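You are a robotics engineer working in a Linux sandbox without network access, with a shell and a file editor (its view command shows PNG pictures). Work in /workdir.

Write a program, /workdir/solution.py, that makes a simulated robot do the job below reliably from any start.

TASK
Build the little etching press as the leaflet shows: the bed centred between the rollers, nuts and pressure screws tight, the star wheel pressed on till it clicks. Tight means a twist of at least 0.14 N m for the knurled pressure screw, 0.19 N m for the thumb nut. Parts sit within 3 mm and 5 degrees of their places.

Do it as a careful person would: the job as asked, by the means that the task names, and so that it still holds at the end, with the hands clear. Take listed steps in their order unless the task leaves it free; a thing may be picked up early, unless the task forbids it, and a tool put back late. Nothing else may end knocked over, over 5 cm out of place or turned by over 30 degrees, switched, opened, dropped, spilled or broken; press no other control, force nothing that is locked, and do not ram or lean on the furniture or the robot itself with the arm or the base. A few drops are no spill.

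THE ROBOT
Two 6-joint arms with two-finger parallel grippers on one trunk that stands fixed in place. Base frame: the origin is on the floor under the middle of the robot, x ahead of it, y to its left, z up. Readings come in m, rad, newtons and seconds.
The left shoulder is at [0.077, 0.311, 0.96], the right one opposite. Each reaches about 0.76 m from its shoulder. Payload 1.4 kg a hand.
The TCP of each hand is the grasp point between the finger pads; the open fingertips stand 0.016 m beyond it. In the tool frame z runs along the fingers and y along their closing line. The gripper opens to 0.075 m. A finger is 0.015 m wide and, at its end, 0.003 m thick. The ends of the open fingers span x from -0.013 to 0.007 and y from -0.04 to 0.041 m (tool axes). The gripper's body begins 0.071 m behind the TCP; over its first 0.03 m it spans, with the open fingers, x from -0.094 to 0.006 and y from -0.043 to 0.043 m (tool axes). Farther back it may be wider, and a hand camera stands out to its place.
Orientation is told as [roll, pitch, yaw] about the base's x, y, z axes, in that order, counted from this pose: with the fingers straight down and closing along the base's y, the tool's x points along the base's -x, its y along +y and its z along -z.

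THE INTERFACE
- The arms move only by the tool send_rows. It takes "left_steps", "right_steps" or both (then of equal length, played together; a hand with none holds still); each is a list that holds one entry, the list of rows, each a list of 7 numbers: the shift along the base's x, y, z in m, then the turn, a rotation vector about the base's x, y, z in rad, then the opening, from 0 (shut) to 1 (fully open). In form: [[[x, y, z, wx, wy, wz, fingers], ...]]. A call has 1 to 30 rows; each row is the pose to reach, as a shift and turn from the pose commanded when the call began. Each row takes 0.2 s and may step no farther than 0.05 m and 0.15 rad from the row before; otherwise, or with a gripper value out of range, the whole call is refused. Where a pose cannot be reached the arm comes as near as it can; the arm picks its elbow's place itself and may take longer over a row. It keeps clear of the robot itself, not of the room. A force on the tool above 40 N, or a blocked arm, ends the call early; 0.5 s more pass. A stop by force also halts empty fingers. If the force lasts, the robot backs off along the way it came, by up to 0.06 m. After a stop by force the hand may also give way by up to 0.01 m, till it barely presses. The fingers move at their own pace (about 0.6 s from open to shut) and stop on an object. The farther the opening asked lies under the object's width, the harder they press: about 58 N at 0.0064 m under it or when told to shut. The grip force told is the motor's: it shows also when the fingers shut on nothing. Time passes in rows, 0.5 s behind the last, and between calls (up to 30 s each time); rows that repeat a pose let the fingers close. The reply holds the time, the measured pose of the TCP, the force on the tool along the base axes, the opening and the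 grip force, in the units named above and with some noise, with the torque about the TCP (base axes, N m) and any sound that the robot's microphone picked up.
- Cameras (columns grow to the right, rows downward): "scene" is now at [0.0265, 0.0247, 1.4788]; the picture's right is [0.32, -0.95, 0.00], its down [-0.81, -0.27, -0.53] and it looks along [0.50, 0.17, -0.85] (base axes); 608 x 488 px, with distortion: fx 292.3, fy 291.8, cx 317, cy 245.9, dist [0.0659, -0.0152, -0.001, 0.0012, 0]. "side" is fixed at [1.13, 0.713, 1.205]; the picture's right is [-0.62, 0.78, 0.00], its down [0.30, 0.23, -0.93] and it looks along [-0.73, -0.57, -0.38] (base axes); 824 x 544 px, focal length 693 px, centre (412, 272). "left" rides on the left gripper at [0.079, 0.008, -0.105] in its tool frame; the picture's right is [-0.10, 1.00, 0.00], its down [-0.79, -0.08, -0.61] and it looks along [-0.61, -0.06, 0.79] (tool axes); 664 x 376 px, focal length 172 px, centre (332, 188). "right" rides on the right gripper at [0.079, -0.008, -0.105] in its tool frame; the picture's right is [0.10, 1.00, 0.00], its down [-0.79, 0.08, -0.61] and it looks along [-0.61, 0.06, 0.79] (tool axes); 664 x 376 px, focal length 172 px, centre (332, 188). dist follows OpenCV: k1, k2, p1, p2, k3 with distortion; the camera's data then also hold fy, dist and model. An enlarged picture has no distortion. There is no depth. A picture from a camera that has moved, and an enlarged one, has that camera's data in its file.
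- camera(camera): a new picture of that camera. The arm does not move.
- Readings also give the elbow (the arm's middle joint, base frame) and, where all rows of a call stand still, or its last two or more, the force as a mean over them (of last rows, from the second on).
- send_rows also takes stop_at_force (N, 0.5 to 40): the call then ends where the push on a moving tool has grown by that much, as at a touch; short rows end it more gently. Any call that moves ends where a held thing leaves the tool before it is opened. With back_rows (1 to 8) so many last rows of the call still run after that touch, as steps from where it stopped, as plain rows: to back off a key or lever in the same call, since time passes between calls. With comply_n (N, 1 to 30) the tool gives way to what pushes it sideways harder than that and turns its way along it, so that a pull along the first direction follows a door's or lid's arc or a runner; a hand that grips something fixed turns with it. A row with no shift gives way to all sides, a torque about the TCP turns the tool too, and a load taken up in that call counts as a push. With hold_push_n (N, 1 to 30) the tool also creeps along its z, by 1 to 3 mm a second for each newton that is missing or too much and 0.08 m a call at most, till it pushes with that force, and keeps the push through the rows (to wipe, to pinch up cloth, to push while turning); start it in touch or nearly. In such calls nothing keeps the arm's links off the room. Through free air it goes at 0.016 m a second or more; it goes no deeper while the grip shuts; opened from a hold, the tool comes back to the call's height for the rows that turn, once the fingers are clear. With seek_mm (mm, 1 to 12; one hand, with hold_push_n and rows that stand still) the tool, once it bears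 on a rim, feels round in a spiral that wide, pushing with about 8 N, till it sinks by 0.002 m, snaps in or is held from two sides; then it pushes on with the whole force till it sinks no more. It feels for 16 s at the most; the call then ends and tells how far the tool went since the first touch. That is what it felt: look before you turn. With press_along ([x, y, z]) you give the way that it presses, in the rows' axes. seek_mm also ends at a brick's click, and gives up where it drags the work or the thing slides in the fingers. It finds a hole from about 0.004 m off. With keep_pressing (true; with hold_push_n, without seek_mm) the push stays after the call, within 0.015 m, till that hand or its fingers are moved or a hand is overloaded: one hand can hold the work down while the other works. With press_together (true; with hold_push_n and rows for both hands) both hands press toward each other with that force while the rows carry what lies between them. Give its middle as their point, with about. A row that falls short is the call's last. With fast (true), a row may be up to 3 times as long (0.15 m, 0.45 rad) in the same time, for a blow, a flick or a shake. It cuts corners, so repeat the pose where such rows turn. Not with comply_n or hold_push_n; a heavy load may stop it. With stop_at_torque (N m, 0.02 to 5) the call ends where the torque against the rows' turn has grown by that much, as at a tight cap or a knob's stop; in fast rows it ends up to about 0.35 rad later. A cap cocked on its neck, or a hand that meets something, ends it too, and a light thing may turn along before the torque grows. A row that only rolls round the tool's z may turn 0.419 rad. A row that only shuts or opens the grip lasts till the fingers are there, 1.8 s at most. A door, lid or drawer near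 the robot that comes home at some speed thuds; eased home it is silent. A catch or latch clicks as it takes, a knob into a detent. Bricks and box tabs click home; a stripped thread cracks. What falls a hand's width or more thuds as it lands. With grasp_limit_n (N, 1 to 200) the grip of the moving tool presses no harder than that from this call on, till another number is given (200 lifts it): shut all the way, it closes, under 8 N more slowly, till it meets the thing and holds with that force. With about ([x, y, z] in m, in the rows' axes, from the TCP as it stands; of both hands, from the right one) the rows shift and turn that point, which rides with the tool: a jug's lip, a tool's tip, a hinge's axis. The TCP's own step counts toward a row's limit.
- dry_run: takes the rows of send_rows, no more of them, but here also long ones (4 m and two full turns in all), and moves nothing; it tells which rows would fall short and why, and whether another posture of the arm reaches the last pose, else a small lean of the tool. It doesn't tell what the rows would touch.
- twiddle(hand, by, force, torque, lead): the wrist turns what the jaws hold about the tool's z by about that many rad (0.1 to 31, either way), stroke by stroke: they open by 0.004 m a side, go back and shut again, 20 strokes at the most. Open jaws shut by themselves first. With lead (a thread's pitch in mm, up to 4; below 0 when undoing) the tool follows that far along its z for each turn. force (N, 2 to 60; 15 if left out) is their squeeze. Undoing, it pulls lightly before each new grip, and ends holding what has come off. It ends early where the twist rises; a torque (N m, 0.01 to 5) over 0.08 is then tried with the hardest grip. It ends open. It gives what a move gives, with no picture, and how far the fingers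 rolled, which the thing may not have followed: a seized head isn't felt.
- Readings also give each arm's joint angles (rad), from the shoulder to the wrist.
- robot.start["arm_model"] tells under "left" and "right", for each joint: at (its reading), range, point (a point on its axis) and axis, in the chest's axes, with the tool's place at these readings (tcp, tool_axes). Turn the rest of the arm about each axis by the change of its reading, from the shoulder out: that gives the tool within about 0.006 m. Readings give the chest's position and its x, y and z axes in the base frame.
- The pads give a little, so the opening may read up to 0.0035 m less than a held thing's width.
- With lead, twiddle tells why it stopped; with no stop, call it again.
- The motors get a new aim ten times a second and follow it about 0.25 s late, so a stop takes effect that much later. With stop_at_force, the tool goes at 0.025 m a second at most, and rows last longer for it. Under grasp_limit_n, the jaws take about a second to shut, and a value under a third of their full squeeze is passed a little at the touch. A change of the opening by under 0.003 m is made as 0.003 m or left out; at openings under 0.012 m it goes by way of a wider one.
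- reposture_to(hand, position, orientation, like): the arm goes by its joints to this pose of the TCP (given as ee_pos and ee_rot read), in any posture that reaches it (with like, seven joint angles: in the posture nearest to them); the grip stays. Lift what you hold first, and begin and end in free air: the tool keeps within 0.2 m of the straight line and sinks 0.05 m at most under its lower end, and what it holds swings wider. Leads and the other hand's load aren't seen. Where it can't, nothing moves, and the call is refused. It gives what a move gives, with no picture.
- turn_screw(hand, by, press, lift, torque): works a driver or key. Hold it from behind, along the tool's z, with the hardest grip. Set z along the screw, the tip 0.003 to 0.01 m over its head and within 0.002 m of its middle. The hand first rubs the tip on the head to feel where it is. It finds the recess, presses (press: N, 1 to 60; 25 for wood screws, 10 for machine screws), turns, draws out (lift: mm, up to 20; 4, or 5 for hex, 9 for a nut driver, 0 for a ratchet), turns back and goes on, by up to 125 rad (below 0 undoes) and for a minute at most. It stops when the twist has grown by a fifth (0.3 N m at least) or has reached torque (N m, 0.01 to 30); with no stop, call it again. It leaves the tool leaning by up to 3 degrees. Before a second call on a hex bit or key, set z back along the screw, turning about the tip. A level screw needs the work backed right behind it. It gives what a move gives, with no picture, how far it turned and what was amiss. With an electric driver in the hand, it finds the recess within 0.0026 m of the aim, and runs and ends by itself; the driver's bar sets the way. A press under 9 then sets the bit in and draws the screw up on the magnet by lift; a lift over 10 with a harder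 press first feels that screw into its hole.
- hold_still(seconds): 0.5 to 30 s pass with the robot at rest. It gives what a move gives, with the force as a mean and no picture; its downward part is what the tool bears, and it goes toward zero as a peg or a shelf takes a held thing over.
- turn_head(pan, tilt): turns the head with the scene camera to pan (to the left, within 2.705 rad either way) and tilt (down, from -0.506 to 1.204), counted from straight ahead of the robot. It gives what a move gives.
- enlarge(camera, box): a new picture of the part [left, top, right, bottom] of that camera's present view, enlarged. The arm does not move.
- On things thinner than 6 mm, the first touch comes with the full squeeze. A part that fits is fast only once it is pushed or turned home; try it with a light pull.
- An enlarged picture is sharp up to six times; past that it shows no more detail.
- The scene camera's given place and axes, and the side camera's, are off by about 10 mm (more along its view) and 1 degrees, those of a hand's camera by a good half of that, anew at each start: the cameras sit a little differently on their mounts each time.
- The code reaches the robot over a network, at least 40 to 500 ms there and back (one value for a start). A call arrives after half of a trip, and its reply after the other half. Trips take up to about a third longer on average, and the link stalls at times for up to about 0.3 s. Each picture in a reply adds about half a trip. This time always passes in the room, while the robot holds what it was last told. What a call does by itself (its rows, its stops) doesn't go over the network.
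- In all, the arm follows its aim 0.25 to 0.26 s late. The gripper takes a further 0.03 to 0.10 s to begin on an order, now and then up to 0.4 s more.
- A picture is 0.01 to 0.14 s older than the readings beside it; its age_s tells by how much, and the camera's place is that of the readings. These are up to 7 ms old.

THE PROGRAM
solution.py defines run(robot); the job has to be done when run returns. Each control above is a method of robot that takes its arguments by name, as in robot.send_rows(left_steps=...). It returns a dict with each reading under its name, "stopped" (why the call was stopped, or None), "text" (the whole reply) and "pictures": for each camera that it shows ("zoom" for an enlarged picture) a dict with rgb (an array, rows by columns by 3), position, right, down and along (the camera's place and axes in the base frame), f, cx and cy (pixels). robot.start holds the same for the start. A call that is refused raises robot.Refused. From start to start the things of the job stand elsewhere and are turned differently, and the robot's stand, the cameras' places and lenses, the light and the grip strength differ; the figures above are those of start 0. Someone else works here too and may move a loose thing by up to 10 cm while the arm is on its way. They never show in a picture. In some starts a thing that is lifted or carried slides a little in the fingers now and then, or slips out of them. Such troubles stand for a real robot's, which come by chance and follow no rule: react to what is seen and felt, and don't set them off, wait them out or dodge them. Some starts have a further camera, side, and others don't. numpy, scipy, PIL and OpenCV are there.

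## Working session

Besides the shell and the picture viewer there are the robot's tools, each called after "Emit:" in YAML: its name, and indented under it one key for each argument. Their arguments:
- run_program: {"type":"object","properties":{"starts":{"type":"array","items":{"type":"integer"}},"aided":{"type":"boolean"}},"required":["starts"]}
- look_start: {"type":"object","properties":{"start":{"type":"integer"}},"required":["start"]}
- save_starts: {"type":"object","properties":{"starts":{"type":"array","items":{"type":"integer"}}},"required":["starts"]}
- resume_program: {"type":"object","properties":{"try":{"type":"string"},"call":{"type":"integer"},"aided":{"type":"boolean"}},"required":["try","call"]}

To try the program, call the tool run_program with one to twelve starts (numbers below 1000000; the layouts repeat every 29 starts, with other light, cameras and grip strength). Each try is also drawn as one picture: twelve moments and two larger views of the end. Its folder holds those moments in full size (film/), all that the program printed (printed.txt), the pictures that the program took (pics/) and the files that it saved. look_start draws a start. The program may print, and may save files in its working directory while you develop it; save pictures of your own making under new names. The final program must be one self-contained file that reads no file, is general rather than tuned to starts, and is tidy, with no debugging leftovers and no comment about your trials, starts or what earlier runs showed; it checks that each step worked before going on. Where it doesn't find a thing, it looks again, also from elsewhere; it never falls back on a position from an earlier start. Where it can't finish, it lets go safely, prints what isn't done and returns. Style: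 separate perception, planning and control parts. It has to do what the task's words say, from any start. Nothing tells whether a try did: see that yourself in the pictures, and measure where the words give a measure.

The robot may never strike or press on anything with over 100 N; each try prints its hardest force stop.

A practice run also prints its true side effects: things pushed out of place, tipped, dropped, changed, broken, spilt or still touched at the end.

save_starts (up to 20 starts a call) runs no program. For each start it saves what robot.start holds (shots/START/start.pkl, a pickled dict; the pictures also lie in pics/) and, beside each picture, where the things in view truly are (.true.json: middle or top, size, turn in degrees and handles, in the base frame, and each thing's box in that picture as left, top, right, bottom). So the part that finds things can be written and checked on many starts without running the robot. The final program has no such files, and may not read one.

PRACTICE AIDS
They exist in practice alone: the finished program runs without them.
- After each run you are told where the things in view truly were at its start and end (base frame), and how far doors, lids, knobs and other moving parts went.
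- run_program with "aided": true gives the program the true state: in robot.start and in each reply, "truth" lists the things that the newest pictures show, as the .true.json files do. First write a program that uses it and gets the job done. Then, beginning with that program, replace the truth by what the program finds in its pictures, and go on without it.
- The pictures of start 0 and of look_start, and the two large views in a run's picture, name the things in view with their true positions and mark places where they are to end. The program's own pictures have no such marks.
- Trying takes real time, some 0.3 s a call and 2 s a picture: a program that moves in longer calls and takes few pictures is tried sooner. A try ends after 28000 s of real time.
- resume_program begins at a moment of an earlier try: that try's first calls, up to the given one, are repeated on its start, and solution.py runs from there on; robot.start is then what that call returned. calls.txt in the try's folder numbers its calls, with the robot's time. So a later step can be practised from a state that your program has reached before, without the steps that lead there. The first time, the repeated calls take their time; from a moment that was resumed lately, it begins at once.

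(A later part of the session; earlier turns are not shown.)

```bash
cd /workdir; cat src/d_edges.py src/e_calibration.py src/f_bench.py
```

```text
# ======================================================================================
# Perception: pictures, and fitting a mesh to the edges in them
# ======================================================================================
class View:
    """A picture without distortion and the pose that its camera is said to have."""

    def __init__(self, picture):
        self.rgb = np.ascontiguousarray(picture["rgb"])
        self.f, self.centre = float(picture["f"]), np.array([picture["cx"], picture["cy"]], float) - 0.5
        axes = np.column_stack([picture["right"], picture["down"], picture["along"]])
        self.told = pose(Rotation.from_matrix(axes).as_matrix(), picture["position"])
        self.size = np.array(self.rgb.shape[1::-1])
        self._tones = {}

    def tones(self, blur):
        """The picture on a scale that gives dark and light parts a like contrast."""
        if blur not in self._tones:
            smooth = cv2.GaussianBlur(self.rgb.astype(np.float32), (0, 0), blur)
            self._tones[blur] = np.log(smooth + 30)
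        return self._tones[blur]

    def project(self, points):
        return points[..., :2] / np.maximum(points[..., 2:], 1e-3) * self.f + self.centre

    def rays(self, pixels):
        xy = (np.asarray(pixels, float) - self.centre) / self.f
        return np.concatenate([xy, np.ones(xy.shape[:-1] + (1,))], -1)

    def holds(self, pixels, border=0):
        return ((pixels >= border) & (pixels <= self.size - 1 - border)).all(-1)


def hidden(points, mesh, slack=0.0008):
    """Which points lie behind the mesh; both are given in the camera's frame."""
    front = ((mesh.normals * mesh.corners[:, 0]).sum(1) < 0) & (mesh.corners[:, :, 2].max(1) > 0.005)
    a, b, c = mesh.corners[front].transpose(1, 0, 2)
    volume = (np.cross(a, b) * c).sum(1)
    solid = np.abs(volume) > 1e-14
    a, b, c, volume, signs = a[solid], b[solid], c[solid], volume[solid, None], mesh.signs[front][solid]
    nearer = (points * (1 - slack / np.linalg.norm(points, axis=1, keepdims=True)) + [3e-6, 2e-6, 0])
    nearer = nearer.astype(np.float32)
    u, v, w = (nearer @ (np.cross(p, q) / volume).astype(np.float32).T for p, q in ((b, c), (c, a), (a, b)))
    return ((u > 0) & (v > 0) & (w > 0) & (u + v + w > 1)) @ signs.astype(np.float32) > 0.5


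class Outline:
    """Points on the visible edges of a mesh at a pose in the camera's frame."""

    def __init__(self, view, mesh, placed, screen=None, most=500):
        local = mesh.at(placed)
        sight = local.ends.mean(1)
        facing = -(local.sides * sight[:, None]).sum(2) / np.linalg.norm(sight, axis=1, keepdims=True)
        rim = (facing[:, 0] > 0) != (facing[:, 1] > 0)
        shown = np.flatnonzero((rim | (mesh.sharp & (facing.min(1) > 0))) & (local.ends[:, :, 2].min(1) > 0.02))
        pixels = view.project(local.ends[shown])
        lengths = np.minimum(np.linalg.norm(pixels[:, 1] - pixels[:, 0], axis=1), 1500)
        run = np.r_[0, np.cumsum(lengths)]
        solid = local if screen is None else join(local, screen)
        spacing = max(3.0, run[-1] / (6 * most))
        marks = np.arange(spacing / 2, run[-1], spacing)
        k = np.searchsorted(run, marks, side="right") - 1
        share = ((marks - run[k]) / lengths[k])[:, None]
        ends = mesh.ends[shown[k]]
        points = ends[:, 0] + share * (ends[:, 1] - ends[:, 0])
        seen = apply(placed, points)
        keep = np.flatnonzero(view.holds(view.project(seen), 4))
        keep = keep[::max(1, len(keep) // (2 * most))]
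        keep = keep[~hidden(seen[keep], solid)]
        along = (pixels[k, 1] - pixels[k, 0])[keep] / lengths[k][keep, None]
        self.points, self.across = points[keep], np.c_[-along[:, 1], along[:, 0]]
        self.edge, self.share, self.rim = shown[k][keep], share[keep], rim[shown[k]][keep]
        self.pixels = view.project(seen[keep])

    def __len__(self):
        return len(self.points)


EDGE_FAINT, EDGE_CLEAR = 0.012, 0.06


def edge_profiles(view, pixels, across, span, blur):
    """The strength of the colour change along each point's normal, at offsets -span .. span."""
    offsets = np.arange(-span - 1, span + 2, dtype=np.float32)
    grid = pixels[:, None] + across[:, None] * offsets[:, None]
    along = np.c_[across[:, 1], -across[:, 0]][:, None]
    colours = sum(cv2.remap(view.tones(blur), (grid + s * along).astype(np.float32), None, cv2.INTER_LINEAR,
                            borderMode=cv2.BORDER_REPLICATE) for s in (-1.5, 0, 1.5)) / 3
    return np.linalg.norm(colours[:, 2:] - colours[:, :-2], axis=2) / 2


def nearest_edges(view, pixels, across, reach):
    """For each point the offset of the likeliest edge about reach pixels around it, and its clearness."""
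    span = int(2.5 * reach + 2)
    strength = edge_profiles(view, pixels, across, span, 0.9 if reach < 5 else 1.4)
    before, here, after = strength[:, :-2], strength[:, 1:-1], strength[:, 2:]
    peak = (here >= before) & (here > after) & (here > EDGE_FAINT)
    offsets = np.arange(-span + 1, span) + 0.5 * (before - after) / np.minimum(before - 2 * here + after, -1e-6)
    clearness = peak * here / (here + EDGE_CLEAR)
    best = (clearness * np.exp(-0.5 * (np.clip(offsets, -span, span) / reach) ** 2)).argmax(1)
    rows = np.arange(len(best))
    return np.clip(offsets[rows, best], -span, span), clearness[rows, best]


class Fit:
    """A pose in the camera's frame, how well the picture bears it out, and how firmly it is fixed."""

    def __init__(self, placed, score=0.0, count=0, information=None):
        self.placed, self.score, self.count, self.information = placed, score, count, information


def refine(view, mesh, placed, screen=None, reaches=(6, 3, 2, 1.5), prior=None, most=500):
    """Draws the pose to the picture's edges. prior is a pose and the information (6 x 6) about it."""
    centre, belief = prior or (placed, np.diag(1 / np.array([0.03] * 3 + [0.3] * 3) ** 2))
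    for reach in reaches:
        outline = Outline(view, mesh, placed, screen, most)
        if len(outline) < 12:
            return Fit(placed)
        offsets, clearness = nearest_edges(view, outline.pixels, outline.across, reach)
        goal = (outline.pixels * outline.across).sum(1) + offsets
        noise = max(0.4 * reach, 0.6) * math.sqrt(max(len(outline) / 40, 1))
        for _ in range(3):
            seen = apply(placed, outline.points)
            miss = goal - (view.project(seen) * outline.across).sum(1)
            slope = np.c_[outline.across, -(outline.across * seen[:, :2]).sum(1) / seen[:, 2]]
            slope = (slope * view.f / seen[:, 2:]) @ placed[:3, :3]
            jacobian = np.c_[slope, np.cross(outline.points, slope)]
            weighted = jacobian.T * (clearness / (1 + (miss / (0.6 * reach)) ** 2) / noise ** 2)
            information = weighted @ jacobian
            pull = weighted @ miss + belief @ pose_twist(inverse(placed) @ centre)
            placed = placed @ twist_pose(np.linalg.solve(information + belief, pull))
    agreement = np.minimum(clearness / 0.35, 1) * np.exp(-0.5 * (miss / 1.0) ** 2)
    return Fit(placed, float(agreement.mean()), len(outline), information)


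def oriented_edges(view, step):
    """Eight maps, shrunk by step, of how clear an edge of each direction is at each place."""
    key = ("oriented", step)
    if key not in view._tones:
        tones = view.tones(max(0.9, 0.45 * step))[::step, ::step]
        dx, dy = (cv2.Sobel(tones, -1, i, 1 - i, ksize=3) / 8 for i in (1, 0))
        xx, xy, yy = (dx * dx).sum(2), (dx * dy).sum(2), (dy * dy).sum(2)
        strength, direction = np.sqrt(xx + yy), 0.5 * np.arctan2(2 * xy, xx - yy)
        clearness = strength ** 2 / (strength ** 2 + EDGE_CLEAR ** 2)
        view._tones[key] = np.stack([clearness * (np.cos(direction - k * math.pi / 8) ** 6 - 0.2)
                                     for k in range(8)])
    return view._tones[key]


def slide(view, mesh, placed, radius, screen=None):
    """The best sideways shift of a pose, within radius pixels, and its score."""
    outline = Outline(view, mesh, placed, screen, 120)
    if len(outline) < 12:
        return placed, -1.0
    extent = np.ptp(outline.pixels, axis=0).max()
    step = int(np.clip(extent / 70, 1, 4))
    span = int(radius / step) + 1
    maps = np.pad(oriented_edges(view, step), ((0, 0), (span, span + 1), (span, span + 1)))
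    bins = np.round(np.arctan2(outline.across[:, 1], outline.across[:, 0]) * 8 / math.pi).astype(int) % 8
    cells = np.round(outline.pixels / step).astype(int)
    total = sum(maps[k, v:v + 2 * span + 1, u:u + 2 * span + 1] for k, (u, v) in zip(bins, cells)) / len(outline)
    v, u = np.unravel_index(total.argmax(), total.shape)
    middle = outline.pixels.mean(0)
    before, after = view.rays([middle, middle + step * np.array([u - span, v - span])])
    return pose(rot(turn_onto(before, after))) @ placed, float(total.max())


def search(view, mesh, guesses, radius, screen=None, prior=None, tries=3):
    """The best fit from several guesses, each of which may be radius metres off sideways.

    prior, if given, makes a prior for refine from a pose."""
    slid = sorted((slide(view, mesh, g, radius * view.f / g[2, 3], screen) for g in guesses), key=lambda s: -s[1])
    fits = [refine(view, mesh, placed, screen, (6, 4, 3, 2, 1.5, 1.5), prior and prior(placed))
            for placed, _ in slid[:tries]]
    return max(fits, key=lambda fit: fit.score)
# ======================================================================================
# Perception: where the arms and the cameras truly are
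# ======================================================================================
def variances(*spreads):
    return np.diag(np.concatenate([np.ravel(s) for s in spreads]) ** 2)


ARM_SPREAD = [0.008, 0.012, 0.015, 0.06, 0.025, 0.06] + [0.005] * 3 + [0.012] * 3 + [0.003] * 3 + [0.015] * 3
FINGER_PLAY = variances([0.0003] * 3, [0.004] * 3)
USUAL_TABLE_HEIGHT = 0.75
CAMERA_PLAY = {"scene": variances([0.0002] * 3, [0.0004] * 3), "hand": variances([0.0008] * 3, [0.003] * 3)}


class Calibration:
    """A Kalman filter over the errors of both arms and of the three cameras, and over the stand's pose."""
    SLOTS = {"left": slice(0, 18), "right": slice(18, 36), "scene": slice(36, 42), "stand": slice(42, 46)}

    def __init__(self, start):
        self.mounts = {hand: inverse(read_pose(start, hand)) @ View(start["pictures"][hand]).told for hand in HANDS}
        self.state, self.pinned = np.r_[np.zeros(44), USUAL_TABLE_HEIGHT, 0], False
        self.covariance = variances(ARM_SPREAD, ARM_SPREAD, [0.01, 0.01, 0.015], [0.018] * 3, np.zeros(4))

    def _slot(self, name, state):
        return (self.state if state is None else state)[self.SLOTS[name]]

    def chain(self, hand, state=None):
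        errors = self._slot(hand, state)
        return Chain(hand, errors[:6].copy(), errors[12:])

    def mount(self, hand, state=None):
        return self.mounts[hand] @ twist_pose(self._slot(hand, state)[6:12])

    def posture(self, hand, told):
        """The joint readings that go with the pose told for a hand's camera."""
        return joint_angles(hand, told @ inverse(self.mounts[hand]))

    def camera(self, name, told, state=None):
        if name == "scene":
            return told @ twist_pose(self._slot(name, state))
        return self.chain(name, state).tool(self.posture(name, told)) @ self.mount(name, state)

    def stand(self, state=None):
        return flat_pose(*self._slot("stand", state))

    def doubt_stand(self, spreads, at=None):
        """Widens what is believed of the stand's x, y, z and yaw, about a new pose if one is given."""
        slot = self.SLOTS["stand"]
        if at is not None:
            self.state[slot] = np.r_[at[:3, 3], wrap(yaw_of(at), math.pi)]
        self.covariance[slot, slot] += variances(spreads)

    def pin_stand(self):
        """Takes the stand's present pose as the frame that all later errors are counted in."""
        slot, p = self.SLOTS["stand"], self.covariance
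        self.covariance = p - p[:, slot] @ np.linalg.pinv(p[slot, slot]) @ p[slot]
        self.pinned = True

    def foresee(self, predict, play, state=None):
        """The pose in a camera's frame that predict makes of the state, its slopes and its covariance."""
        state = self.state if state is None else state
        placed = predict(state)
        back = inverse(placed)
        changes = np.array([back @ predict(state + 1e-6 * e) for e in np.eye(len(state))]) / 1e-6
        slopes = changes[:, (0, 1, 2, 2, 0, 1), (3, 3, 3, 1, 2, 0)].T
        return placed, slopes, slopes @ self.covariance @ slopes.T + adjoint(back) @ play @ adjoint(back).T

    def absorb(self, predict, play, fit):
        """Takes in a fit that was made under the prior from foresee."""
        state = self.state
        for _ in range(3):
            placed, slopes, spread = self.foresee(predict, play, state)
            gain = self.covariance @ slopes.T @ np.linalg.inv(spread)
            state = self.state + gain @ (pose_twist(inverse(placed) @ fit.placed) + slopes @ (state - self.state))
        left = np.linalg.inv(np.linalg.inv(spread) + fit.information)
        self.state, self.covariance = state, self.covariance - gain @ (spread - left) @ gain.T
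# ======================================================================================
# Perception: what is on the table
# ======================================================================================
class Thing:
    """A part at a pose. Once it is fitted to the press the pose counts from the stand."""

    def __init__(self, kind, at):
        self.kind, self.at, self.fitted, self.carried = kind, at, False, False


class Bench:
    """What is believed to be where."""

    def __init__(self, calibration):
        self.calibration, self.things, self.ground = calibration, [], np.zeros((0, 2), np.float32)

    def note_ground(self):
        """Wherever things lie there is table; so there is between them."""
        feet = [apply(at, kind.bounds)[:, :2] for kind, at in self.placed()]
        self.ground = cv2.convexHull(np.concatenate([self.ground] + feet).astype(np.float32))[:, 0]

    def covers(self, points):
        return np.array([cv2.pointPolygonTest(self.ground, (float(x), float(y)), False) >= 0 for x, y, _ in points])

    @property
    def stand(self):
        return self.calibration.stand()

    @property
    def table(self):
        return self.stand[2, 3]

    def loose(self, kind):
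        return [t for t in self.things if t.kind is kind and not t.fitted]

    def lacking(self):
        return [kind for kind in PARTS if sum(t.kind is kind for t in self.things) < kind.count]

    def placed(self, without=()):
        """The kind and the pose of everything but the things named and those in a hand."""
        stand = self.stand
        rest = [(t.kind, stand @ t.at if t.fitted else t.at) for t in self.things
                if t not in without and not t.carried]
        return rest if STAND in without else [(STAND, stand)] + rest

    def room(self, without=()):
        return Room(self.table, [solid for kind, at in self.placed(without) for solid in placed_solids(kind, at)])

    def screen(self, camera, centre, radius, without=()):
        """In a camera's frame, the meshes that may hide some of a ball."""
        back, sight = inverse(camera), centre - camera[:3, 3]
        meshes = []
        for kind, at in self.placed(without):
            middle = apply(at, kind.middle) - camera[:3, 3]
            share = np.clip(middle @ sight / (sight @ sight), 0, 1)
            if norm(middle - share * sight) < kind.radius + share * radius:
                meshes.append(kind.mesh.without_edges().at(back @ at))
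        return meshes


def colour_masks(rgb, table_colour):
    """The pixels of each of the kit's colours, told by how they differ from the table's."""
    red, green, blue = np.log((cv2.GaussianBlur(rgb, (0, 0), 0.8) + 5.0) / (table_colour + 5.0)).transpose(2, 0, 1)
    warm, cool, light = red - green, blue - green, (red + green + blue) / 3
    return {"green": (warm < -0.18) & (light < -0.2),
            "brown": (warm > 0.12) & (warm < 0.36) & (np.abs(cool) < 0.11) & (light < -0.18),
            "red": (warm > 0.45) & (cool > -0.12),
            "brass": (cool < -0.42) & (warm < 0.35),
            "black": (light < -0.72) & (np.abs(warm) < 0.17) & (cool > 0.03),
            "steel": (cool > 0.085) & (warm < -0.02) & (light > -0.05)}


def within_reach(points):
    return (points[..., 0] > 0.15) & np.any(
        [np.linalg.norm(points[..., :2] - shoulder_of(hand)[:2], axis=-1) < 0.76 for hand in HANDS], 0)


class Shot(View):
    """A view with its camera's best known pose and, in the camera's frame, the meshes that ride before it."""

    def __init__(self, picture, name, calibration, near=()):
        super().__init__(picture)
        self.name, self.near = name, list(near)
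        self.camera = calibration.camera(name, self.told)

    def cast(self, pixels, height):
        """Where the pixels' rays meet a level plane."""
        rays = self.rays(pixels) @ self.camera[:3, :3].T
        return self.camera[:3, 3] + rays * (height - self.camera[2, 3]) / np.minimum(rays[..., 2:], -0.02)

    def pixels(self, points):
        return self.project(apply(inverse(self.camera), points))

    def screen(self, bench, kind, at, without):
        meshes = self.near + bench.screen(self.camera, apply(at, kind.middle), kind.radius, without)
        return join(*meshes) if meshes else None

    def patches(self, table):
        """By colour, the middle pixel and the area in square metres of each patch within the arms' reach."""
        grid = np.stack(np.meshgrid(*map(np.arange, self.size)), -1)
        ground = self.cast(grid, table)
        inside = within_reach(ground)
        if inside.sum() < 100:
            return {}
        lit = self.rgb[inside]
        masks = colour_masks(self.rgb, np.median(lit[lit.sum(1) >= np.median(lit.sum(1))], 0) * 0.96)
        found = {}
        for colour, mask in masks.items():
            joined = cv2.morphologyEx(np.uint8(mask & inside), cv2.MORPH_CLOSE, np.ones((3, 3), np.uint8))
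            _, _, stats, middles = cv2.connectedComponentsWithStats(joined)
            ranges = np.linalg.norm(self.cast(middles, table) - self.camera[:3, 3], axis=1)
            found[colour] = list(zip(middles, stats[:, cv2.CC_STAT_AREA] * (ranges / self.f) ** 2))[1:]
        return found
```

```bash
cd /workdir; cat src/g_eyes.py src/h_room.py
```

```text
# ======================================================================================
# Perception: taking pictures and reading poses from them
# ======================================================================================
SURE = 0.58
YAW_GUESSES = {STAND: range(0, 180, 10), DRIVE_ROLLER: range(0, 360, 10), PRESSURE_ROLLER: range(0, 180, 10),
               BED: range(0, 180, 6), BLOCK: range(0, 180, 15), BRIDGE: range(0, 180, 10), NUT: [0], SCREW: [0],
               WHEEL: range(0, 90, 8)}
GRIP_PLAY = variances([0.003, 0.001, 0.003], [0.03, 0.08, 0.03])
LOCAL_PLAY = variances([0.0008] * 3, [0.003] * 3)
CARRIERS = {HOLDER: (SCREW,), CRADLE: (DRIVE_ROLLER, PRESSURE_ROLLER)}


class Sighting:
    """A pose in the base frame that a picture bears out; the more edges agree, the more evidence."""

    def __init__(self, kind, at, fit):
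        self.kind, self.at, self.score = kind, at, fit.score
        self.evidence = (fit.score - 0.45) * fit.count


def overlapping(kind, at, other, other_at):
    centres = apply(at, solid_balls(kind.solids)[:, :3])
    return Room(0, placed_solids(other, other_at)).gap(centres, 0.0) < 0


def scattered(placed, spread, count):
    """The pose, and poses about it that are evenly drawn from a covariance of twists."""
    steps = np.random.default_rng(0).standard_normal((count, 6)) @ np.linalg.cholesky(spread).T
    return [placed] + [placed @ twist_pose(step) for step in steps]


class Eyes:
    """The three cameras of the robot."""

    def __init__(self, robot, calibration, bench):
        self.robot, self.calibration, self.bench = robot, calibration, bench
        self.lenses = {name: View(robot.start["pictures"][name]) for name in HANDS + ("scene",)}

    def turn_head(self, pan, tilt):
        self.robot.turn_head(pan=pan, tilt=tilt)
        self.lenses["scene"] = View(self.robot.camera(camera="scene")["pictures"]["scene"])

    def shot(self, arm, points=None):
        """A picture from an arm's camera, or with None from the head's, enlarged about the points."""
        name, near = arm.hand if arm else "scene", []
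        lens = self.lenses[name]
        if arm:
            mount = self.calibration.mount(name)
            camera = arm.tool @ mount
            near.append(gripper_screen(arm.width).at(inverse(mount)))
            if arm.held:
                near.append(arm.held.kind.mesh.without_edges().at(inverse(mount) @ arm.grip))
        else:
            camera = self.calibration.camera(name, lens.told)
        low, high = np.zeros(2), lens.size
        if points is not None:
            pixels = np.clip(lens.project(apply(inverse(camera), points)), low, high)
            half = np.clip((np.ptp(pixels, axis=0) / lens.size).max() * 0.53, 1 / 12, 0.5) * lens.size
            middle = np.clip((pixels.min(0) + pixels.max(0)) / 2, half, lens.size - half)
            low, high = middle - half, middle + half
        reply = self.robot.enlarge(camera=name, box=np.r_[low, high].round(1).tolist())
        return Shot(reply["pictures"]["zoom"], name, self.calibration, near)

    def shot_of(self, arm, kind, at, spare=0.01):
        return self.shot(arm, apply(at, kind.bounds + spare * np.sign(kind.bounds - kind.middle)))

    def track(self, shot, mesh, predict, play, screen, sure=SURE):
        """Fits a mesh where the calibration expects it, and lets the calibration learn from the fit."""
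        placed, _, spread = self.calibration.foresee(predict, play)
        prior = placed, np.linalg.inv(spread)
        doubt = math.sqrt(np.trace(spread[:3, :3]))
        fit = refine(shot, mesh, placed, screen, (6, 4, 3, 2, 1.5), prior) if doubt < 0.004 else Fit(placed)
        if fit.score < sure + 0.1:
            guesses = scattered(placed, spread, 4 if doubt < 0.004 else 20)
            other = search(shot, mesh, guesses, 0.004 + 2 * doubt, screen, lambda _: prior)
            fit = max(fit, other, key=lambda f: f.score)
        if fit.score >= sure:
            self.calibration.absorb(predict, play, fit)
        return fit

    def track_stand(self, shot):
        """The stand's pose as this camera sees it from here, or None."""
        cal = self.calibration
        fit = self.track(shot, STAND.mesh,
                         lambda state: inverse(cal.camera(shot.name, shot.told, state)) @ cal.stand(state),
                         CAMERA_PLAY["scene" if shot.name == "scene" else "hand"],
                         shot.screen(self.bench, STAND, cal.stand(), [STAND]))
        shot.camera = cal.camera(shot.name, shot.told)
        return shot.camera @ fit.placed if fit.score >= SURE else None

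    def track_fingers(self, arm):
        """Learns where the hand's camera sits from how it sees the fingers."""
        cal, reach = self.calibration, arm.width / 2 + 0.022
        corners = itertools.product((-0.045, 0.02), (-reach, reach), (-0.04, 0.025))
        shot = self.shot(arm, apply(arm.tool, list(corners)))
        fit = self.track(shot, fingers_mesh(arm.width), lambda state: inverse(cal.mount(arm.hand, state)),
                         FINGER_PLAY, None, 0.5)
        return fit.score >= 0.5

    def lying(self, shot, kind, guesses, radius, without=(), height_doubt=0.002):
        """The best sighting of a part that lies level, about radius from one of the guesses."""
        back, height = inverse(shot.camera), guesses[0][2, 3]
        belief = np.linalg.inv(variances([0.03, 0.03, height_doubt], [0.015, 0.015, 0.3]))

        def level(placed):
            place = shot.cast(shot.project(placed[:3, 3]), height)
            return back @ flat_pose(*place, yaw_of(shot.camera @ placed)), belief

        screen = shot.screen(self.bench, kind, guesses[0], without)
        fit = search(shot, kind.mesh, [back @ g for g in guesses], radius, screen, level)
        at = shot.camera @ fit.placed
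        return Sighting(kind, flat_pose(*at[:3, 3], yaw_of(guesses[0] if kind in (NUT, SCREW) else at)), fit)

    def relocate(self, arm, thing, radius=0.015):
        """Looks for a loose part about where it is believed to be; tells whether it is there."""
        kind = thing.kind
        guesses = [thing.at @ pose(rot_z(yaw * DEG)) for yaw in ((0,) if kind in (NUT, SCREW) else (0, -5, 5))]
        sighting = self.lying(self.shot_of(arm, kind, thing.at, radius), kind, guesses, radius, [thing], 0.003)
        if sighting.score >= SURE:
            thing.at = sighting.at
        return sighting.score >= SURE

    def closely(self, shot, mesh, at, spread, screen, radius):
        """The pose of a mesh that is known to within a covariance, or to within radius if that fails."""
        placed = inverse(shot.camera) @ at
        fit = refine(shot, mesh, placed, screen, (8, 6, 4, 3, 2, 1.5, 1.5), (placed, np.linalg.inv(spread)))
        if fit.score < SURE + 0.12:
            wider = np.linalg.inv(4 * spread)
            other = search(shot, mesh, scattered(placed, spread, 8), radius, screen, lambda _: (placed, wider))
            fit = other if other.score > fit.score + 0.03 else fit
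        return shot.camera @ fit.placed if fit.score >= SURE - 0.08 else None

    def in_hand(self, arm, shot):
        """Measures anew how the held part sits in the hand; tells whether it was seen there."""
        kind, tool = arm.held.kind, shot.camera @ inverse(self.calibration.mount(arm.hand))
        carry = adjoint(inverse(arm.grip) @ shift(*PINCH))
        meshes = shot.near[:1] + self.bench.screen(shot.camera, apply(tool @ arm.grip, kind.middle), kind.radius)
        at = self.closely(shot, kind.mesh, tool @ arm.grip, carry @ GRIP_PLAY @ carry.T, join(*meshes), 0.012)
        if at is not None:
            arm.grip = kind.nearest(inverse(tool) @ at, arm.grip)
        return at is not None

    def mate(self, shot, thing, at):
        """The pose of the stand, or of a part on it, from a close picture and a pose that is nearly right."""
        kind = thing.kind if thing else STAND
        carry = adjoint(inverse(at) @ pose(position=shot.camera[:3, 3] + 0.15 * shot.camera[:3, :3] @ unit(
            shot.rays(shot.size / 2))))
        screen = shot.screen(self.bench, kind, at, [thing or STAND])
        return self.closely(shot, kind.mesh, at, carry @ LOCAL_PLAY @ carry.T, screen, 0.004)

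    def candidates(self, shot, kinds, table, without=(), height_doubt=0.002):
        """For each patch of a fitting colour and size, the sighting of each of the kinds that it may be."""
        patches, found = shot.patches(table), []
        for kind in kinds:
            colour, least, most, height = kind.patch
            for pixel, area in patches.get(colour, ()):
                if least < area * 1e6 < most:
                    x, y, _ = shot.cast(pixel, table + kind.rest + height / 1000)
                    guesses = [flat_pose(x, y, table + kind.rest, yaw * DEG) for yaw in YAW_GUESSES[kind]]
                    radius = 0.008 + 0.35 * kind.radius
                    found.append(self.lying(shot, kind, guesses, radius, without, height_doubt))
        return [s for s in found if s.score > SURE - 0.1]

    def overview(self):
        """Three pictures from the head that cover what the arms reach."""
        return [self.shot(None, [(x, y + side, self.bench.table) for x in (0.22, 0.85) for side in (-0.24, 0.24)])
                for y in (0.07, -0.33, 0.47)]

    def find_stand(self):
        """Looks for the stand anew from the head; tells whether it was found."""
        for shot in self.overview():
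            doubt = 0.002 if self.calibration.pinned else 0.03
            found = self.candidates(shot, [STAND], self.bench.table, [STAND] + self.bench.things, doubt)
            for sighting in sorted(found, key=lambda s: -s.evidence)[:1]:
                self.calibration.doubt_stand([0.02, 0.02, doubt, 0.05], sighting.at)
                if self.track_stand(self.shot_of(None, STAND, sighting.at, 0.02)) is not None:
                    return True
        return False

    def drop_moved(self, shots):
        """Takes off the bench the loose parts that the pictures show to be gone from their places."""
        for thing in [t for kind in PARTS for t in self.bench.loose(kind) if not t.carried]:
            middle = apply(thing.at, thing.kind.middle)
            shot = min(shots, key=lambda s: np.abs(s.pixels(middle) / s.size - 0.5).max())
            placed, mesh = inverse(shot.camera) @ thing.at, thing.kind.mesh
            screen = shot.screen(self.bench, thing.kind, thing.at, [thing])
            in_sight = len(Outline(shot, mesh, placed, screen)) > 0.6 * len(Outline(shot, mesh, placed))
            if in_sight and self.lying(shot, thing.kind, [thing.at], 0.008, [thing]).score < SURE \
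                    and not self.relocate(None, thing):
                self.bench.things.remove(thing)

    def add_missing(self, arm, shots):
        """Puts on the bench those parts in the pictures that it lacks, each after a closer look."""
        bench = self.bench
        found = [s for shot in shots for s in self.candidates(shot, bench.lacking(), bench.table)]
        for sighting in sorted(found, key=lambda s: -s.evidence):
            kind = sighting.kind
            if kind not in bench.lacking() or any(other not in CARRIERS and overlapping(kind, sighting.at, other, at)
                                                  for other, at in bench.placed()):
                continue
            shot = self.shot_of(arm, kind, sighting.at)
            rivals = [self.lying(shot, other, [sighting.at @ pose(rot_z(yaw * DEG)) for yaw in YAW_GUESSES[other]], 0.012)
                      for other in PARTS if other.patch == kind.patch]
            best = max(rivals, key=lambda s: s.evidence)
            if best.score >= SURE and best.kind in bench.lacking():
                bench.things.append(Thing(best.kind, best.at))

    def add_carriers(self):
        """Puts the holder under the screws and the cradle under the rollers, where each pair is laid out."""
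        for carrier, kinds in CARRIERS.items():
            pair = [t.at[:3, 3] for kind in kinds for t in self.bench.loose(kind)]
            if len(pair) == 2 and norm(pair[0] - pair[1]) < 0.09:
                self.bench.things = [t for t in self.bench.things if t.kind is not carrier]
                (x, y, _), (dx, dy, _) = (pair[0] + pair[1]) / 2, pair[0] - pair[1]
                at = flat_pose(x, y, self.bench.table, math.atan2(dy, dx))
                guesses = [at @ pose(rot_z(yaw * DEG)) for yaw in (0, -7, 7)]
                sighting = self.lying(self.shot_of(None, carrier, at), carrier, guesses, 0.01)
                self.bench.things.append(Thing(carrier, sighting.at if sighting.score > SURE - 0.1 else at))
# ======================================================================================
# Planning: how much room the arm has
# ======================================================================================
def finger_balls():
    """Balls (x, y, z, radius in mm) that fill a finger whose inner face is at y = 0."""
    heights, backs, halves = (-52, -39, -19, 1, 14.4), (-92, -60, -38, -19, -5), (10.5, 8, 4.4, 2.5, 1.6)
    balls = []
    for z in (14.4, 10, 5, -1, -8, -17, -27, -39, -52):
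        radius, back = np.interp(z, heights, halves), np.interp(z, heights, backs)
        count = int((7 - back) / max(2 * radius, 6.5)) + 1
        balls += [(x, radius + 0.05 * (14 - z), z, radius) for x in np.linspace(back + radius, 7 - radius, count)]
    return np.array(balls) / 1000


FINGER_BALLS = finger_balls()
BODY_BALLS = np.array([(x, y, -77, 11) for x in np.linspace(-81, -6, 6) for y in (-34, 34)]
                      + [(x, y, -70, 5) for x in (-90, 1) for y in np.linspace(-38, 38, 11)]
                      + [(x, y, -77, 11) for x in (-81, -6) for y in (-17, 0, 17)]
                      + [(-44, 0, z, 34) for z in (-100, -135, -170)] + [(-76, 0, -100, 19)]
                      + [(x, 3, -120, 9) for x in np.linspace(-2, 62, 6)] + [(87, 9, -119, 22)]) / 1000
LINK_BALLS = ((2, np.array([(x, 0, 60, 42) for x in (60, 110, 160, 205, 245)]) / 1000),
              (3, np.array([(0, 0, -37, 42)]) / 1000))
STEADY_ELBOW = 1.0


def hand_balls(hand, width):
    one = FINGER_BALLS + [0, width / 2, 0, 0]
    return np.concatenate([one, one * [1, -1, 1, 1], BODY_BALLS * [1, side_of(hand), 1, 1]])


def solid_balls(solids):
    """Balls that roughly fill the solids."""
    balls = []
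    for frame, half, grown in solids:
        half = half + [grown, grown, 0]
        radius = max(half.min(), 0.006)
        lines = [np.linspace(-1, 1, int(h / radius) + 1) * (h - radius) if h > radius else [0] for h in half]
        balls += [np.r_[apply(frame, p), radius] for p in itertools.product(*lines)]
    return np.array(balls)


def placed_solids(kind, at):
    return [(at @ frame, half, grown) for frame, half, grown in kind.solids]


def gaps(points, solid):
    frame, half, grown = solid
    over = np.abs((points - frame[:3, 3]) @ frame[:3, :3]) - half
    across = np.hypot(*np.maximum(over[:, :2], 0).T) + np.minimum(over[:, :2].max(1), 0) - grown
    return np.hypot(np.maximum(across, 0), np.maximum(over[:, 2], 0)) + np.minimum(np.maximum(across, over[:, 2]), 0)


class Room:
    """The table's height and the solids on it."""
    FAR = 0.03

    def __init__(self, table, solids):
        self.table, self.solids = table, solids

    def gap(self, centres, radii):
        """For each set of balls the least gap to a solid, up to FAR."""
        points, radii = centres.reshape(-1, 3), np.broadcast_to(radii, centres.shape[:-1]).ravel()
        least = np.full(len(points), self.FAR)
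        low, high = points.min(0) - 0.07, points.max(0) + 0.07
        for solid in self.solids:
            frame, half, grown = solid
            extent = np.abs(frame[:3, :3]) @ (half + [grown, grown, 0])
            if (frame[:3, 3] + extent < low).any() or (frame[:3, 3] - extent > high).any():
                continue
            near = np.flatnonzero(points[:, 2] - radii < frame[2, 3] + extent[2] + self.FAR)
            least[near] = np.minimum(least[near], gaps(points[near], solid) - radii[near])
        return least.reshape(centres.shape[:-1]).min(-1)

    def clearance(self, chain, q, balls):
        """For each posture the gap of the arm, with these balls on its tool, to the solids and to the table."""
        links = chain.links(q)
        groups = [(links[-1], balls)] + [(links[k], some) for k, some in LINK_BALLS]
        centres = np.concatenate([apply(m, some[:, :3]) for m, some in groups], -2)
        radii = np.concatenate([some[:, 3] for _, some in groups])
        return self.gap(centres, radii), (centres[..., 2] - radii).min(-1) - self.table

    def ease(self, chain, tools, width, way):
        """From 0 (impossible) to 1: how freely the hand gets to each tool pose by the shift way, backwards."""
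        flat = tools.reshape(-1, 4, 4)
        steps = [moved(flat, way * share) for share in (0, 0.25, 0.6, 1)]
        postures = [chain.joints(m) for m in steps]
        result = np.clip(np.min([np.minimum(chain.margin(q) / 0.25, (q[:, 2] - JOINT_LOW[2]) / STEADY_ELBOW)
                                 for q in postures], 0), 0, 1) ** 0.5
        for q in postures:
            left = np.flatnonzero(result > 0)
            if len(left):
                beside, under = self.clearance(chain, q[left], hand_balls(chain.hand, width))
                result[left] = np.minimum(result[left], np.clip(beside / 0.005, 0, 1) * (under > -0.001))
        return result.reshape(tools.shape[:-2])

    def route(self, chain, start, goal, balls):
        """Postures from start to goal, over the things on the table."""
        best = None
        for height in self.table + np.array([0, 0.08, 0.14, 0.2, 0.24, 0.28, 0.32]):
            path = densified(chain, [start, raised(chain, start, height), raised(chain, goal, height), goal], 0.008)
            gap = np.minimum(*self.clearance(chain, path, balls))
            run = np.arange(len(path)) * 0.008
            wanted = np.minimum(0.022, np.minimum(gap[0] + 0.25 * run, gap[-1] + 0.25 * run[::-1])) - 0.002
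            spare = (gap - wanted).min()
            if best is None or spare > best[0] + 0.001:
                best = spare, path
            if spare >= 0:
                break
        return best[1]


def raised(chain, q, height):
    """The posture with the tool lifted to a height, drawn in and leaning outward as far as that takes."""
    tool = chain.tool(q)
    if tool[2, 3] >= height:
        return q
    outward = rot_z(chain.bearing(tool[:3, 3]))
    lean, back = (a.ravel() for a in np.meshgrid(np.arange(5) * 0.12, np.arange(25) * 0.01))
    places = np.r_[tool[:2, 3], height] - back[:, None] * outward[:, 0]
    postures = chain.joints(pose(outward @ rot_y(-lean) @ outward.T @ tool[:3, :3], places))
    return postures[np.argmin(back + 0.15 * lean + 10 * np.maximum(0.08 - chain.margin(postures), 0))]


def path_lengths(chain, path):
    """The length run up to each posture; a turn of the tool by 3 rad counts as 1 m."""
    tools = chain.tool(path)
    distance, angle = apart(tools[:-1], tools[1:])
    return np.r_[0, np.cumsum(np.maximum(distance, angle / 3) + 1e-9)]


def resampled(path, run, marks):
    return np.stack([np.interp(marks, run, joint) for joint in np.transpose(path)], -1)


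def densified(chain, postures, step):
    """Evenly spaced postures on the straight lines, in joint space, through those given."""
    fine = resampled(postures, np.arange(len(postures)), np.linspace(0, len(postures) - 1, 20 * len(postures) - 19))
    run = path_lengths(chain, fine)
    return resampled(fine, run, np.linspace(0, run[-1], int(run[-1] / step) + 2))
```

```bash
cd /workdir; cat src/i_plans.py src/k_arm.py
```

```text
# ======================================================================================
# Planning: where to look from, how to hold a part and where to put it down
# ======================================================================================
def tool_axes(yaw, tilt, roll=0.0):
    return rot_z(yaw) @ rot_y(-tilt) @ rot_x(roll) @ FINGERS_DOWN


def parked(chain):
    """A posture beside the work, out of the other arm's way and out of the head's sight."""
    s = side_of(chain.hand)
    return chain.joints(pose(tool_axes(s * 55 * DEG, 15 * DEG), (0.22, s * 0.52, 1.03)))


def viewpoints(chain, mount, room, target, ranges, lowest):
    """All postures of a coarse grid from which the hand's camera has the target between the open fingers."""
    yaw, tilt, roll, away = (a.ravel() for a in np.meshgrid(np.arange(-80, 81, 16) * DEG, np.arange(0, 71, 10) * DEG,
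                                                           np.arange(-30, 31, 15) * DEG, ranges))
    axes = tool_axes(chain.bearing(target) + yaw, tilt, roll)
    places = target - away[:, None] * (axes @ unit([-0.25, 0, 1])) - axes @ mount[:3, 3]
    q = chain.joints(pose(axes, places))
    q = q[(chain.margin(q) > 0.15) & (places[:, 2] > lowest)]
    if not len(q):
        return q
    beside, under = room.clearance(chain, q, hand_balls(chain.hand, FULL_OPENING) + [0, 0, 0, 0.02])
    return q[(beside > 0.025) & (under > 0.03)]


def varied(postures, start, count):
    """Some of the postures that differ most, in an order that makes for short ways from the start."""
    spans = np.linalg.norm(postures[:, None] - postures, axis=2)
    chosen = [int(spans.mean(1).argmin())]
    while len(chosen) < min(count, len(postures)):
        chosen.append(int(spans[chosen].min(0).argmax()))
    tours = ([start] + [postures[k] for k in order] for order in itertools.permutations(chosen))
    return min(tours, key=lambda tour: np.abs(np.diff(tour, axis=0)).max(1).sum())[1:]


class Seat:
    """A part's place in the stand's frame, and the straight way there along the part's own z or the stand's.

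    entry: how far out it first may touch. hover: how far out the way begins. slack: the shifts (mm) and
    turns (degrees), in the stand's axes, that may stay when it sets out. mate: the sort of part it goes onto.
    fall: how far it may be left to slide down by itself where the hand can't follow."""

    def __init__(self, kind, at, entry, hover, slack, mate=None, fall=0):
        self.kind, self.at, self.slack, self.mate, self.out = kind, at, slack, mate, at[:3, 2]
        self.entry, self.hover, self.fall = entry / 1000, hover / 1000, fall / 1000


ROLLER_SLACK = (1.2, 0.6, 2), (0.8, 20, 0.8)
THREAD_SLACK = (0.4, 0.4, 1.5), (1.2, 1.2, 20)
LEAFLET = (
    [Seat(DRIVE_ROLLER, mm(0, 0, 71.7), 86, 97, ROLLER_SLACK, fall=12)],
    [Seat(BED, mm(0, 0, 89.7), 60, 88, ((1, 0.5, 2), (1.5, 0.8, 0.35)))],
    [Seat(PRESSURE_ROLLER, mm(0, 0, 113.6), 44, 55, ROLLER_SLACK)],
    [Seat(BLOCK, mm(0, y, 119.5), 30.2, 40, ((0.8, 0.6, 2), (2, 2, 2))) for y in (59, -59)],
    [Seat(BRIDGE, mm(0, y, 149.7), 20.3, 30, ((0.45, 0.45, 1.5), (2, 1, 0.5))) for y in (59, -59)],
    [Seat(NUT, mm(x, y, 160.7), 9.3, 19, THREAD_SLACK) for x in (44, -44) for y in (59, -59)],
    [Seat(SCREW, mm(0, y, 147.5), 18, 27, THREAD_SLACK, BRIDGE) for y in (59, -59)],
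    [Seat(WHEEL, mm(0, -68, 71.7) @ UPRIGHT, 22.3, 34, ((0.5, 1.5, 0.5), (1.5, 20, 1.5)), DRIVE_ROLLER)])
PICK_HOVER, PICK_SPARE, RELEASE_SPARE, TURN_SPARE = 0.04, 0.016, 0.008, 0.012
FEASIBLE = 0.15


def alike_grasps(kind, grasps):
    """Tool poses in the part's frame: a row for each way to hold it, a column for each turn that is alike."""
    return kind.alike[None] @ grasps[:, None]


def resting_ease(room, chain, at, grasps, opening):
    """How easily a hand takes a part from a pose on the table, or leaves it there, by each of the grasps."""
    return room.ease(chain, moved(at, max(room.table - at[2, 3], 0) * EZ) @ grasps, opening, PICK_HOVER * EZ)


def seating_ease(bench, chain, seat, grasps):
    out = bench.stand[:3, :3] @ seat.out
    return bench.room().ease(chain, moved(bench.stand @ seat.at, out * seat.fall) @ grasps,
                             seat.kind.width + RELEASE_SPARE, out * (seat.hover - seat.fall))


def merits(grasps):
    """Of two ways to hold a part, that near its middle and with the more upright fingers is the better."""
    off = np.linalg.norm(apply(grasps, PINCH[None])[:, 0, :2], axis=1)
    return 1 - 6 * (off - off.min()) - 0.3 * np.abs(np.arccos(-grasps[:, 2, 2]) - 15 * DEG)


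def jointly(*eases):
    least = np.min(eases, 0)
    return (least > FEASIBLE) * (least + 0.2 * np.mean(eases, 0))


def middling(eases):
    """The index of the best of a ring of values; of equal ones, that with the best neighbours."""
    around = sum(np.roll(eases, k) / (1 + abs(k)) for k in range(-4, 5))
    return int((eases + 0.02 * around).argmax())


class Transfer:
    """One hand takes a thing by a grasp, and brings it to a seat or else to a spot on the table."""

    def __init__(self, worth, hand, thing, grasp, seat=None, spot=None, makeshift=False):
        self.worth, self.hand, self.thing, self.grasp = worth, hand, thing, grasp
        self.seat, self.spot, self.makeshift = seat, spot, makeshift
        self.opening = MAKESHIFT_GRASPS[thing.kind][1] if makeshift else thing.kind.width + PICK_SPARE


def best_of(transfers):
    return max((t for t in transfers if t.worth > 0), key=lambda t: t.worth, default=None)


def direct_transfer(bench, chains, seats):
    """The easiest way to fill one of the seats without putting the part down between, or None."""
    kind, options = seats[0].kind, []
    grasps = alike_grasps(kind, kind.grasps)
    for hand, chain in chains.items():
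        puts = [seating_ease(bench, chain, seat, grasps).max(1) for seat in seats]
        for thing in bench.loose(kind) if np.max(puts) > FEASIBLE else ():
            take = resting_ease(bench.room(), chain, thing.at, grasps, kind.width + PICK_SPARE)
            for seat, put in zip(seats, puts):
                worth = jointly(take.max(1), put) * merits(kind.grasps)
                k = worth.argmax()
                options.append(Transfer(worth[k], hand, thing, grasps[k, middling(take[k])], seat))
    return best_of(options)


def free_spots(bench, thing, count=24):
    """Poses, well spread over the ground that the kit covers, in which the thing would lie clear of the rest."""
    kind, room = thing.kind, bench.room([thing])
    grid = np.array([(x, y, bench.table) for x in np.arange(0.2, 0.66, 0.02) for y in np.arange(-0.4, 0.6, 0.02)])
    grid = grid[bench.covers(grid) & (room.gap(grid[:, None], min(kind.radius, 0.035)) > 0.025)]
    chosen = [int(np.linalg.norm(grid - [0.36, bench.stand[1, 3], bench.table], axis=1).argmin())] if len(grid) else []
    while 0 < len(chosen) < min(count, len(grid)):
        chosen.append(int(np.linalg.norm(grid[:, None] - grid[chosen], axis=2).min(1).argmax()))
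    balls, height = solid_balls(kind.solids), -kind.bounds[:, 2].min()
    yaws = np.arange(0, max(YAW_GUESSES[kind]) + 1, 30) * DEG
    spots = [flat_pose(x, y, z + height, yaw) for x, y, z in grid[chosen] for yaw in yaws]
    return [spot for spot in spots if room.gap(apply(spot, balls[:, :3]), balls[:, 3]) > 0.015]


def best_few(worths, count=10):
    order = np.argsort(-worths)
    good = order[worths[order] > 0]
    return good[::max(1, len(good) // count)] if len(good) > 3 * count else good[:count]


def staging_transfer(bench, chains, seats):
    """A way to move a part to where some hand can take it for one of the seats, or None."""
    kind, options = seats[0].kind, []
    proper, finals = alike_grasps(kind, kind.grasps), {}
    for hand, chain in chains.items():
        put = np.max([seating_ease(bench, chain, seat, proper).max(1) for seat in seats], 0)
        rows = best_few(jointly(put) * merits(kind.grasps))
        if len(rows):
            finals[hand] = proper[rows], put[rows], merits(kind.grasps)[rows]
    ways = [(False, kind.grasps, kind.width + PICK_SPARE)]
    if kind in MAKESHIFT_GRASPS:
        ways.append((True, *MAKESHIFT_GRASPS[kind]))
    for (makeshift, singles, opening), thing, hand in itertools.product(ways, bench.loose(kind), HANDS):
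        if makeshift and best_of(options) and best_of(options).worth > 0.5:
            break
        room, grasps = bench.room([thing]), alike_grasps(kind, singles)
        take = resting_ease(room, chains[hand], thing.at, grasps, opening)
        rows = best_few(jointly(take.max(1)) * merits(singles))
        for spot in free_spots(bench, thing) if len(rows) else ():
            later = max((jointly(resting_ease(room, chains[h], spot, g, kind.width + PICK_SPARE).max(1), put) * merit).max()
                        for h, (g, put, merit) in finals.items()) if finals else 0
            if later > 0:
                leave = resting_ease(room, chains[hand], spot, grasps[rows], opening).max(1)
                worth = jointly(take[rows].max(1), leave) * merits(singles)[rows] * later
                worth *= (1 - 0.3 * norm(spot[:3, 3] - thing.at[:3, 3])) * (0.6 if makeshift else 1)
                k = rows[worth.argmax()]
                options.append(Transfer(worth.max(), hand, thing, grasps[k, middling(take[k])], None, spot, makeshift))
    return best_of(options)


class Stroke:
    """The swing of a hand about an upright thread: a grasp, and the turns from which and to which it goes."""
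    STEP = 5 * DEG

    def __init__(self, bench, chain, thing, at, drop, grasps):
        yaws = chain.bearing(at[:3, 3]) + np.arange(-30, 31) * self.STEP
        tools = pose(rot_z(yaws), at[:3, 3] - drop * EZ)[None] @ grasps[:, None]
        eases = bench.room([thing]).ease(chain, tools, thing.kind.width + TURN_SPARE, max(drop, 0.001) * EZ)
        self.worth = 0.0
        for grasp, ease in zip(grasps, eases):
            for least in (0.75, 0.55, 0.35):
                edges = np.flatnonzero(np.diff(np.r_[0, ease > least, 0]))
                for first, after in edges.reshape(-1, 2):
                    worth = (after - 1 - first) * self.STEP * least ** 0.7
                    if worth > self.worth:
                        self.worth, self.grasp, self.begin, self.end = worth, grasp, yaws[after - 1], yaws[first]
# ======================================================================================
# Control: one soft arm with friction in its joints
# ======================================================================================
FULL_OPENING = 0.075
STIFFNESS = np.array([80.0, 80.0, 80.0, 10.0, 10.0, 10.0])
FRICTION_LAG = np.array([0.007, 0.021, 0.017, 0.016, 0.012, 0.011])
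SCATTER = np.array([0.0025, 0.004, 0.0045, 0.0035, 0.0025, 0.002])
JOINT_SETS = [np.array(chosen) for chosen in itertools.product((False, True), repeat=6)][1:]


class Arm:
    """Follows postures. Each aim leads its posture by the joint's friction and by what the load bends it."""

    def __init__(self, robot, hand, calibration):
        self.robot, self.hand, self.calibration = robot, hand, calibration
        self.band, self.bias = FRICTION_LAG.copy(), np.zeros(6)
        self.load, self.held, self.grip = (np.zeros(3), 0.0), None, None
        self._read(robot.start)
        self.command, self.opening = read_pose(robot.start, hand), self.width

    def _read(self, reply):
        self.reply, self.q = reply, joint_angles(self.hand, read_pose(reply, self.hand))
        self.width = reply[self.hand + "_gripper_width"]
        self.force, self.moment = (np.array(reply[self.hand + key]) for key in ("_contact_force", "_moment"))

    @property
    def chain(self):
        return self.calibration.chain(self.hand)

    @property
    def tool(self):
        return self.chain.tool(self.q)

    def _play(self, poses, openings, **options):
        """Sends commanded poses as rows; tells whether all of them ran."""
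        rows, last = [], self.command
        for m, opening in zip(poses, openings):
            distance, angle = apart(last, m)
            count = int(max(distance / 0.049, angle / 0.147)) + 1
            rows += [(step, opening) for step in between(last, m, np.arange(1, count + 1) / count)]
            last = m
        for first in range(0, len(rows), 30):
            batch, origin = rows[first:first + 30], self.command
            steps = [np.r_[m[:3, 3] - origin[:3, 3], rotvec(m[:3, :3] @ origin[:3, :3].T),
                           np.clip(opening / FULL_OPENING, 0, 1)].tolist() for m, opening in batch]
            self._read(self.robot.send_rows(**{self.hand + "_steps": [steps]}, **options))
            self.command, self.opening = batch[-1]
            if self.reply["stopped"]:
                self.command = read_pose(self.reply, self.hand)
                return False
        return True

    def bend(self, q, point, force, moment=(0, 0, 0)):
        """How far the aims must lead for the tool to exert this force at a point of its own, and this moment."""
        return self.chain.jacobian(q, point).T @ np.r_[force, moment] / STIFFNESS

    def follow(self, postures, opening=None, lead=0.0, free=True, hold=1, **options):
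        """Goes through the postures, one a row. lead is added to the aims; free means that nothing is touched."""
        postures = np.array(list(postures) + [postures[-1]] * hold)
        ways, way, anchor = [], np.zeros(6), self.q
        for q in postures:
            going = np.abs(q - anchor) > 0.0012
            way, anchor = np.where(going, np.sign(q - anchor), way), np.where(going, q, anchor)
            ways.append(way)
        point, weight = self.load
        sag = np.array([self.bend(q, point, weight * EZ) for q in postures]) if weight else 0.0
        lead = np.concatenate([lead, np.repeat(lead[-1:], hold, 0)]) if np.ndim(lead) == 2 else lead
        aims = np.clip(postures + self.bias + self.band * np.array(ways) + sag + lead,
                       JOINT_LOW - [0, 0, 0.06, 0, 0, 0], JOINT_HIGH)
        opening = self.opening if opening is None else opening
        ran = self._play(tool_pose(self.hand, aims), np.broadcast_to(opening, len(aims)), **options)
        if ran and free:
            short = np.clip(postures[-1] - self.q, -0.012, 0.012)
            self.bias += 0.3 * short * np.abs(way)
            self.band = np.clip(self.band + 0.08 * short * way, 0.5 * FRICTION_LAG, 2 * FRICTION_LAG)
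        return ran

    def glide(self, path, pace=0.04, **options):
        """Goes along a path at up to pace metres a row, easing in and out."""
        path = np.array(path)
        run = path_lengths(self.chain, path)
        count = int(run[-1] / pace) + 3
        speeds = np.minimum(np.minimum(np.arange(1, count + 1) / 2, np.arange(count, 0, -1) / 4), 1)
        while speeds.sum() * pace < run[-1]:
            speeds = np.insert(speeds, np.argmax(speeds), 1)
        return self.follow(resampled(path, run, run[-1] * np.cumsum(speeds) / speeds.sum()), **options)

    def straight(self, goal, pace=0.015, **options):
        path = self.chain.joints(between(self.tool, goal, np.linspace(0, 1, 9)))
        return self.glide(np.clip(path, JOINT_LOW, JOINT_HIGH), pace, **options)

    def press(self, goal, point, force, rows=3, **options):
        """Goes the short way to a tool pose and bears on what is there with a force at a point of the tool."""
        shares = np.arange(1, rows + 1)[:, None] / rows
        q = self.chain.joints(goal)
        return self.follow(self.q + shares * (q - self.q), lead=shares * self.bend(q, point, force), free=False, **options)

    def nudge(self, goal, point, slack):
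        """One correction toward a tool pose by those joints that help more than their scatter harms.

        slack tells how much each of the point's shifts and the tool's turns matters; false if none helps."""
        now = self.tool
        error = slack @ np.r_[apply(goal, point) - apply(now, point), rotvec(goal[:3, :3] @ now[:3, :3].T)]
        slopes = slack @ self.chain.jacobian(self.q, point)
        best = max(error @ error, 1.0) * 0.9, None
        for chosen in JOINT_SETS:
            some, step = slopes[:, chosen], np.zeros(6)
            step[chosen] = np.linalg.solve(some.T @ some + np.eye(chosen.sum()) / 0.05 ** 2, some.T @ error)
            cost = ((error - slopes @ step) ** 2).sum() + 0.5 * ((some * SCATTER[chosen]) ** 2).sum()
            if cost < best[0] and np.abs(step[chosen]).min() > 0.0013:
                best = cost, step
        if error @ error < 1 or best[1] is None:
            return False
        self.follow([self.q + 0.6 * best[1], self.q + best[1]])
        return True

    def settle(self, goal, point, slack, tries=5):
        for _ in range(tries):
            if not self.nudge(goal, point, slack):
                break

    def set_fingers(self, opening, **options):
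        """Moves the fingers while the joints rest."""
        rows = int(abs(opening - self.width) / 0.02) + 2
        return self.follow([self.q] * rows, opening, free=False, hold=0, **options)


def slackness(shifts, turns_, axes=np.eye(3)):
    """Weights for nudge from the errors (mm, degrees) that may stay along and about the axes."""
    sizes = np.r_[np.array(shifts) / 1000, np.array(turns_) * DEG]
    return np.kron(np.eye(2), axes[:3, :3].T) / sizes[:, None]
```

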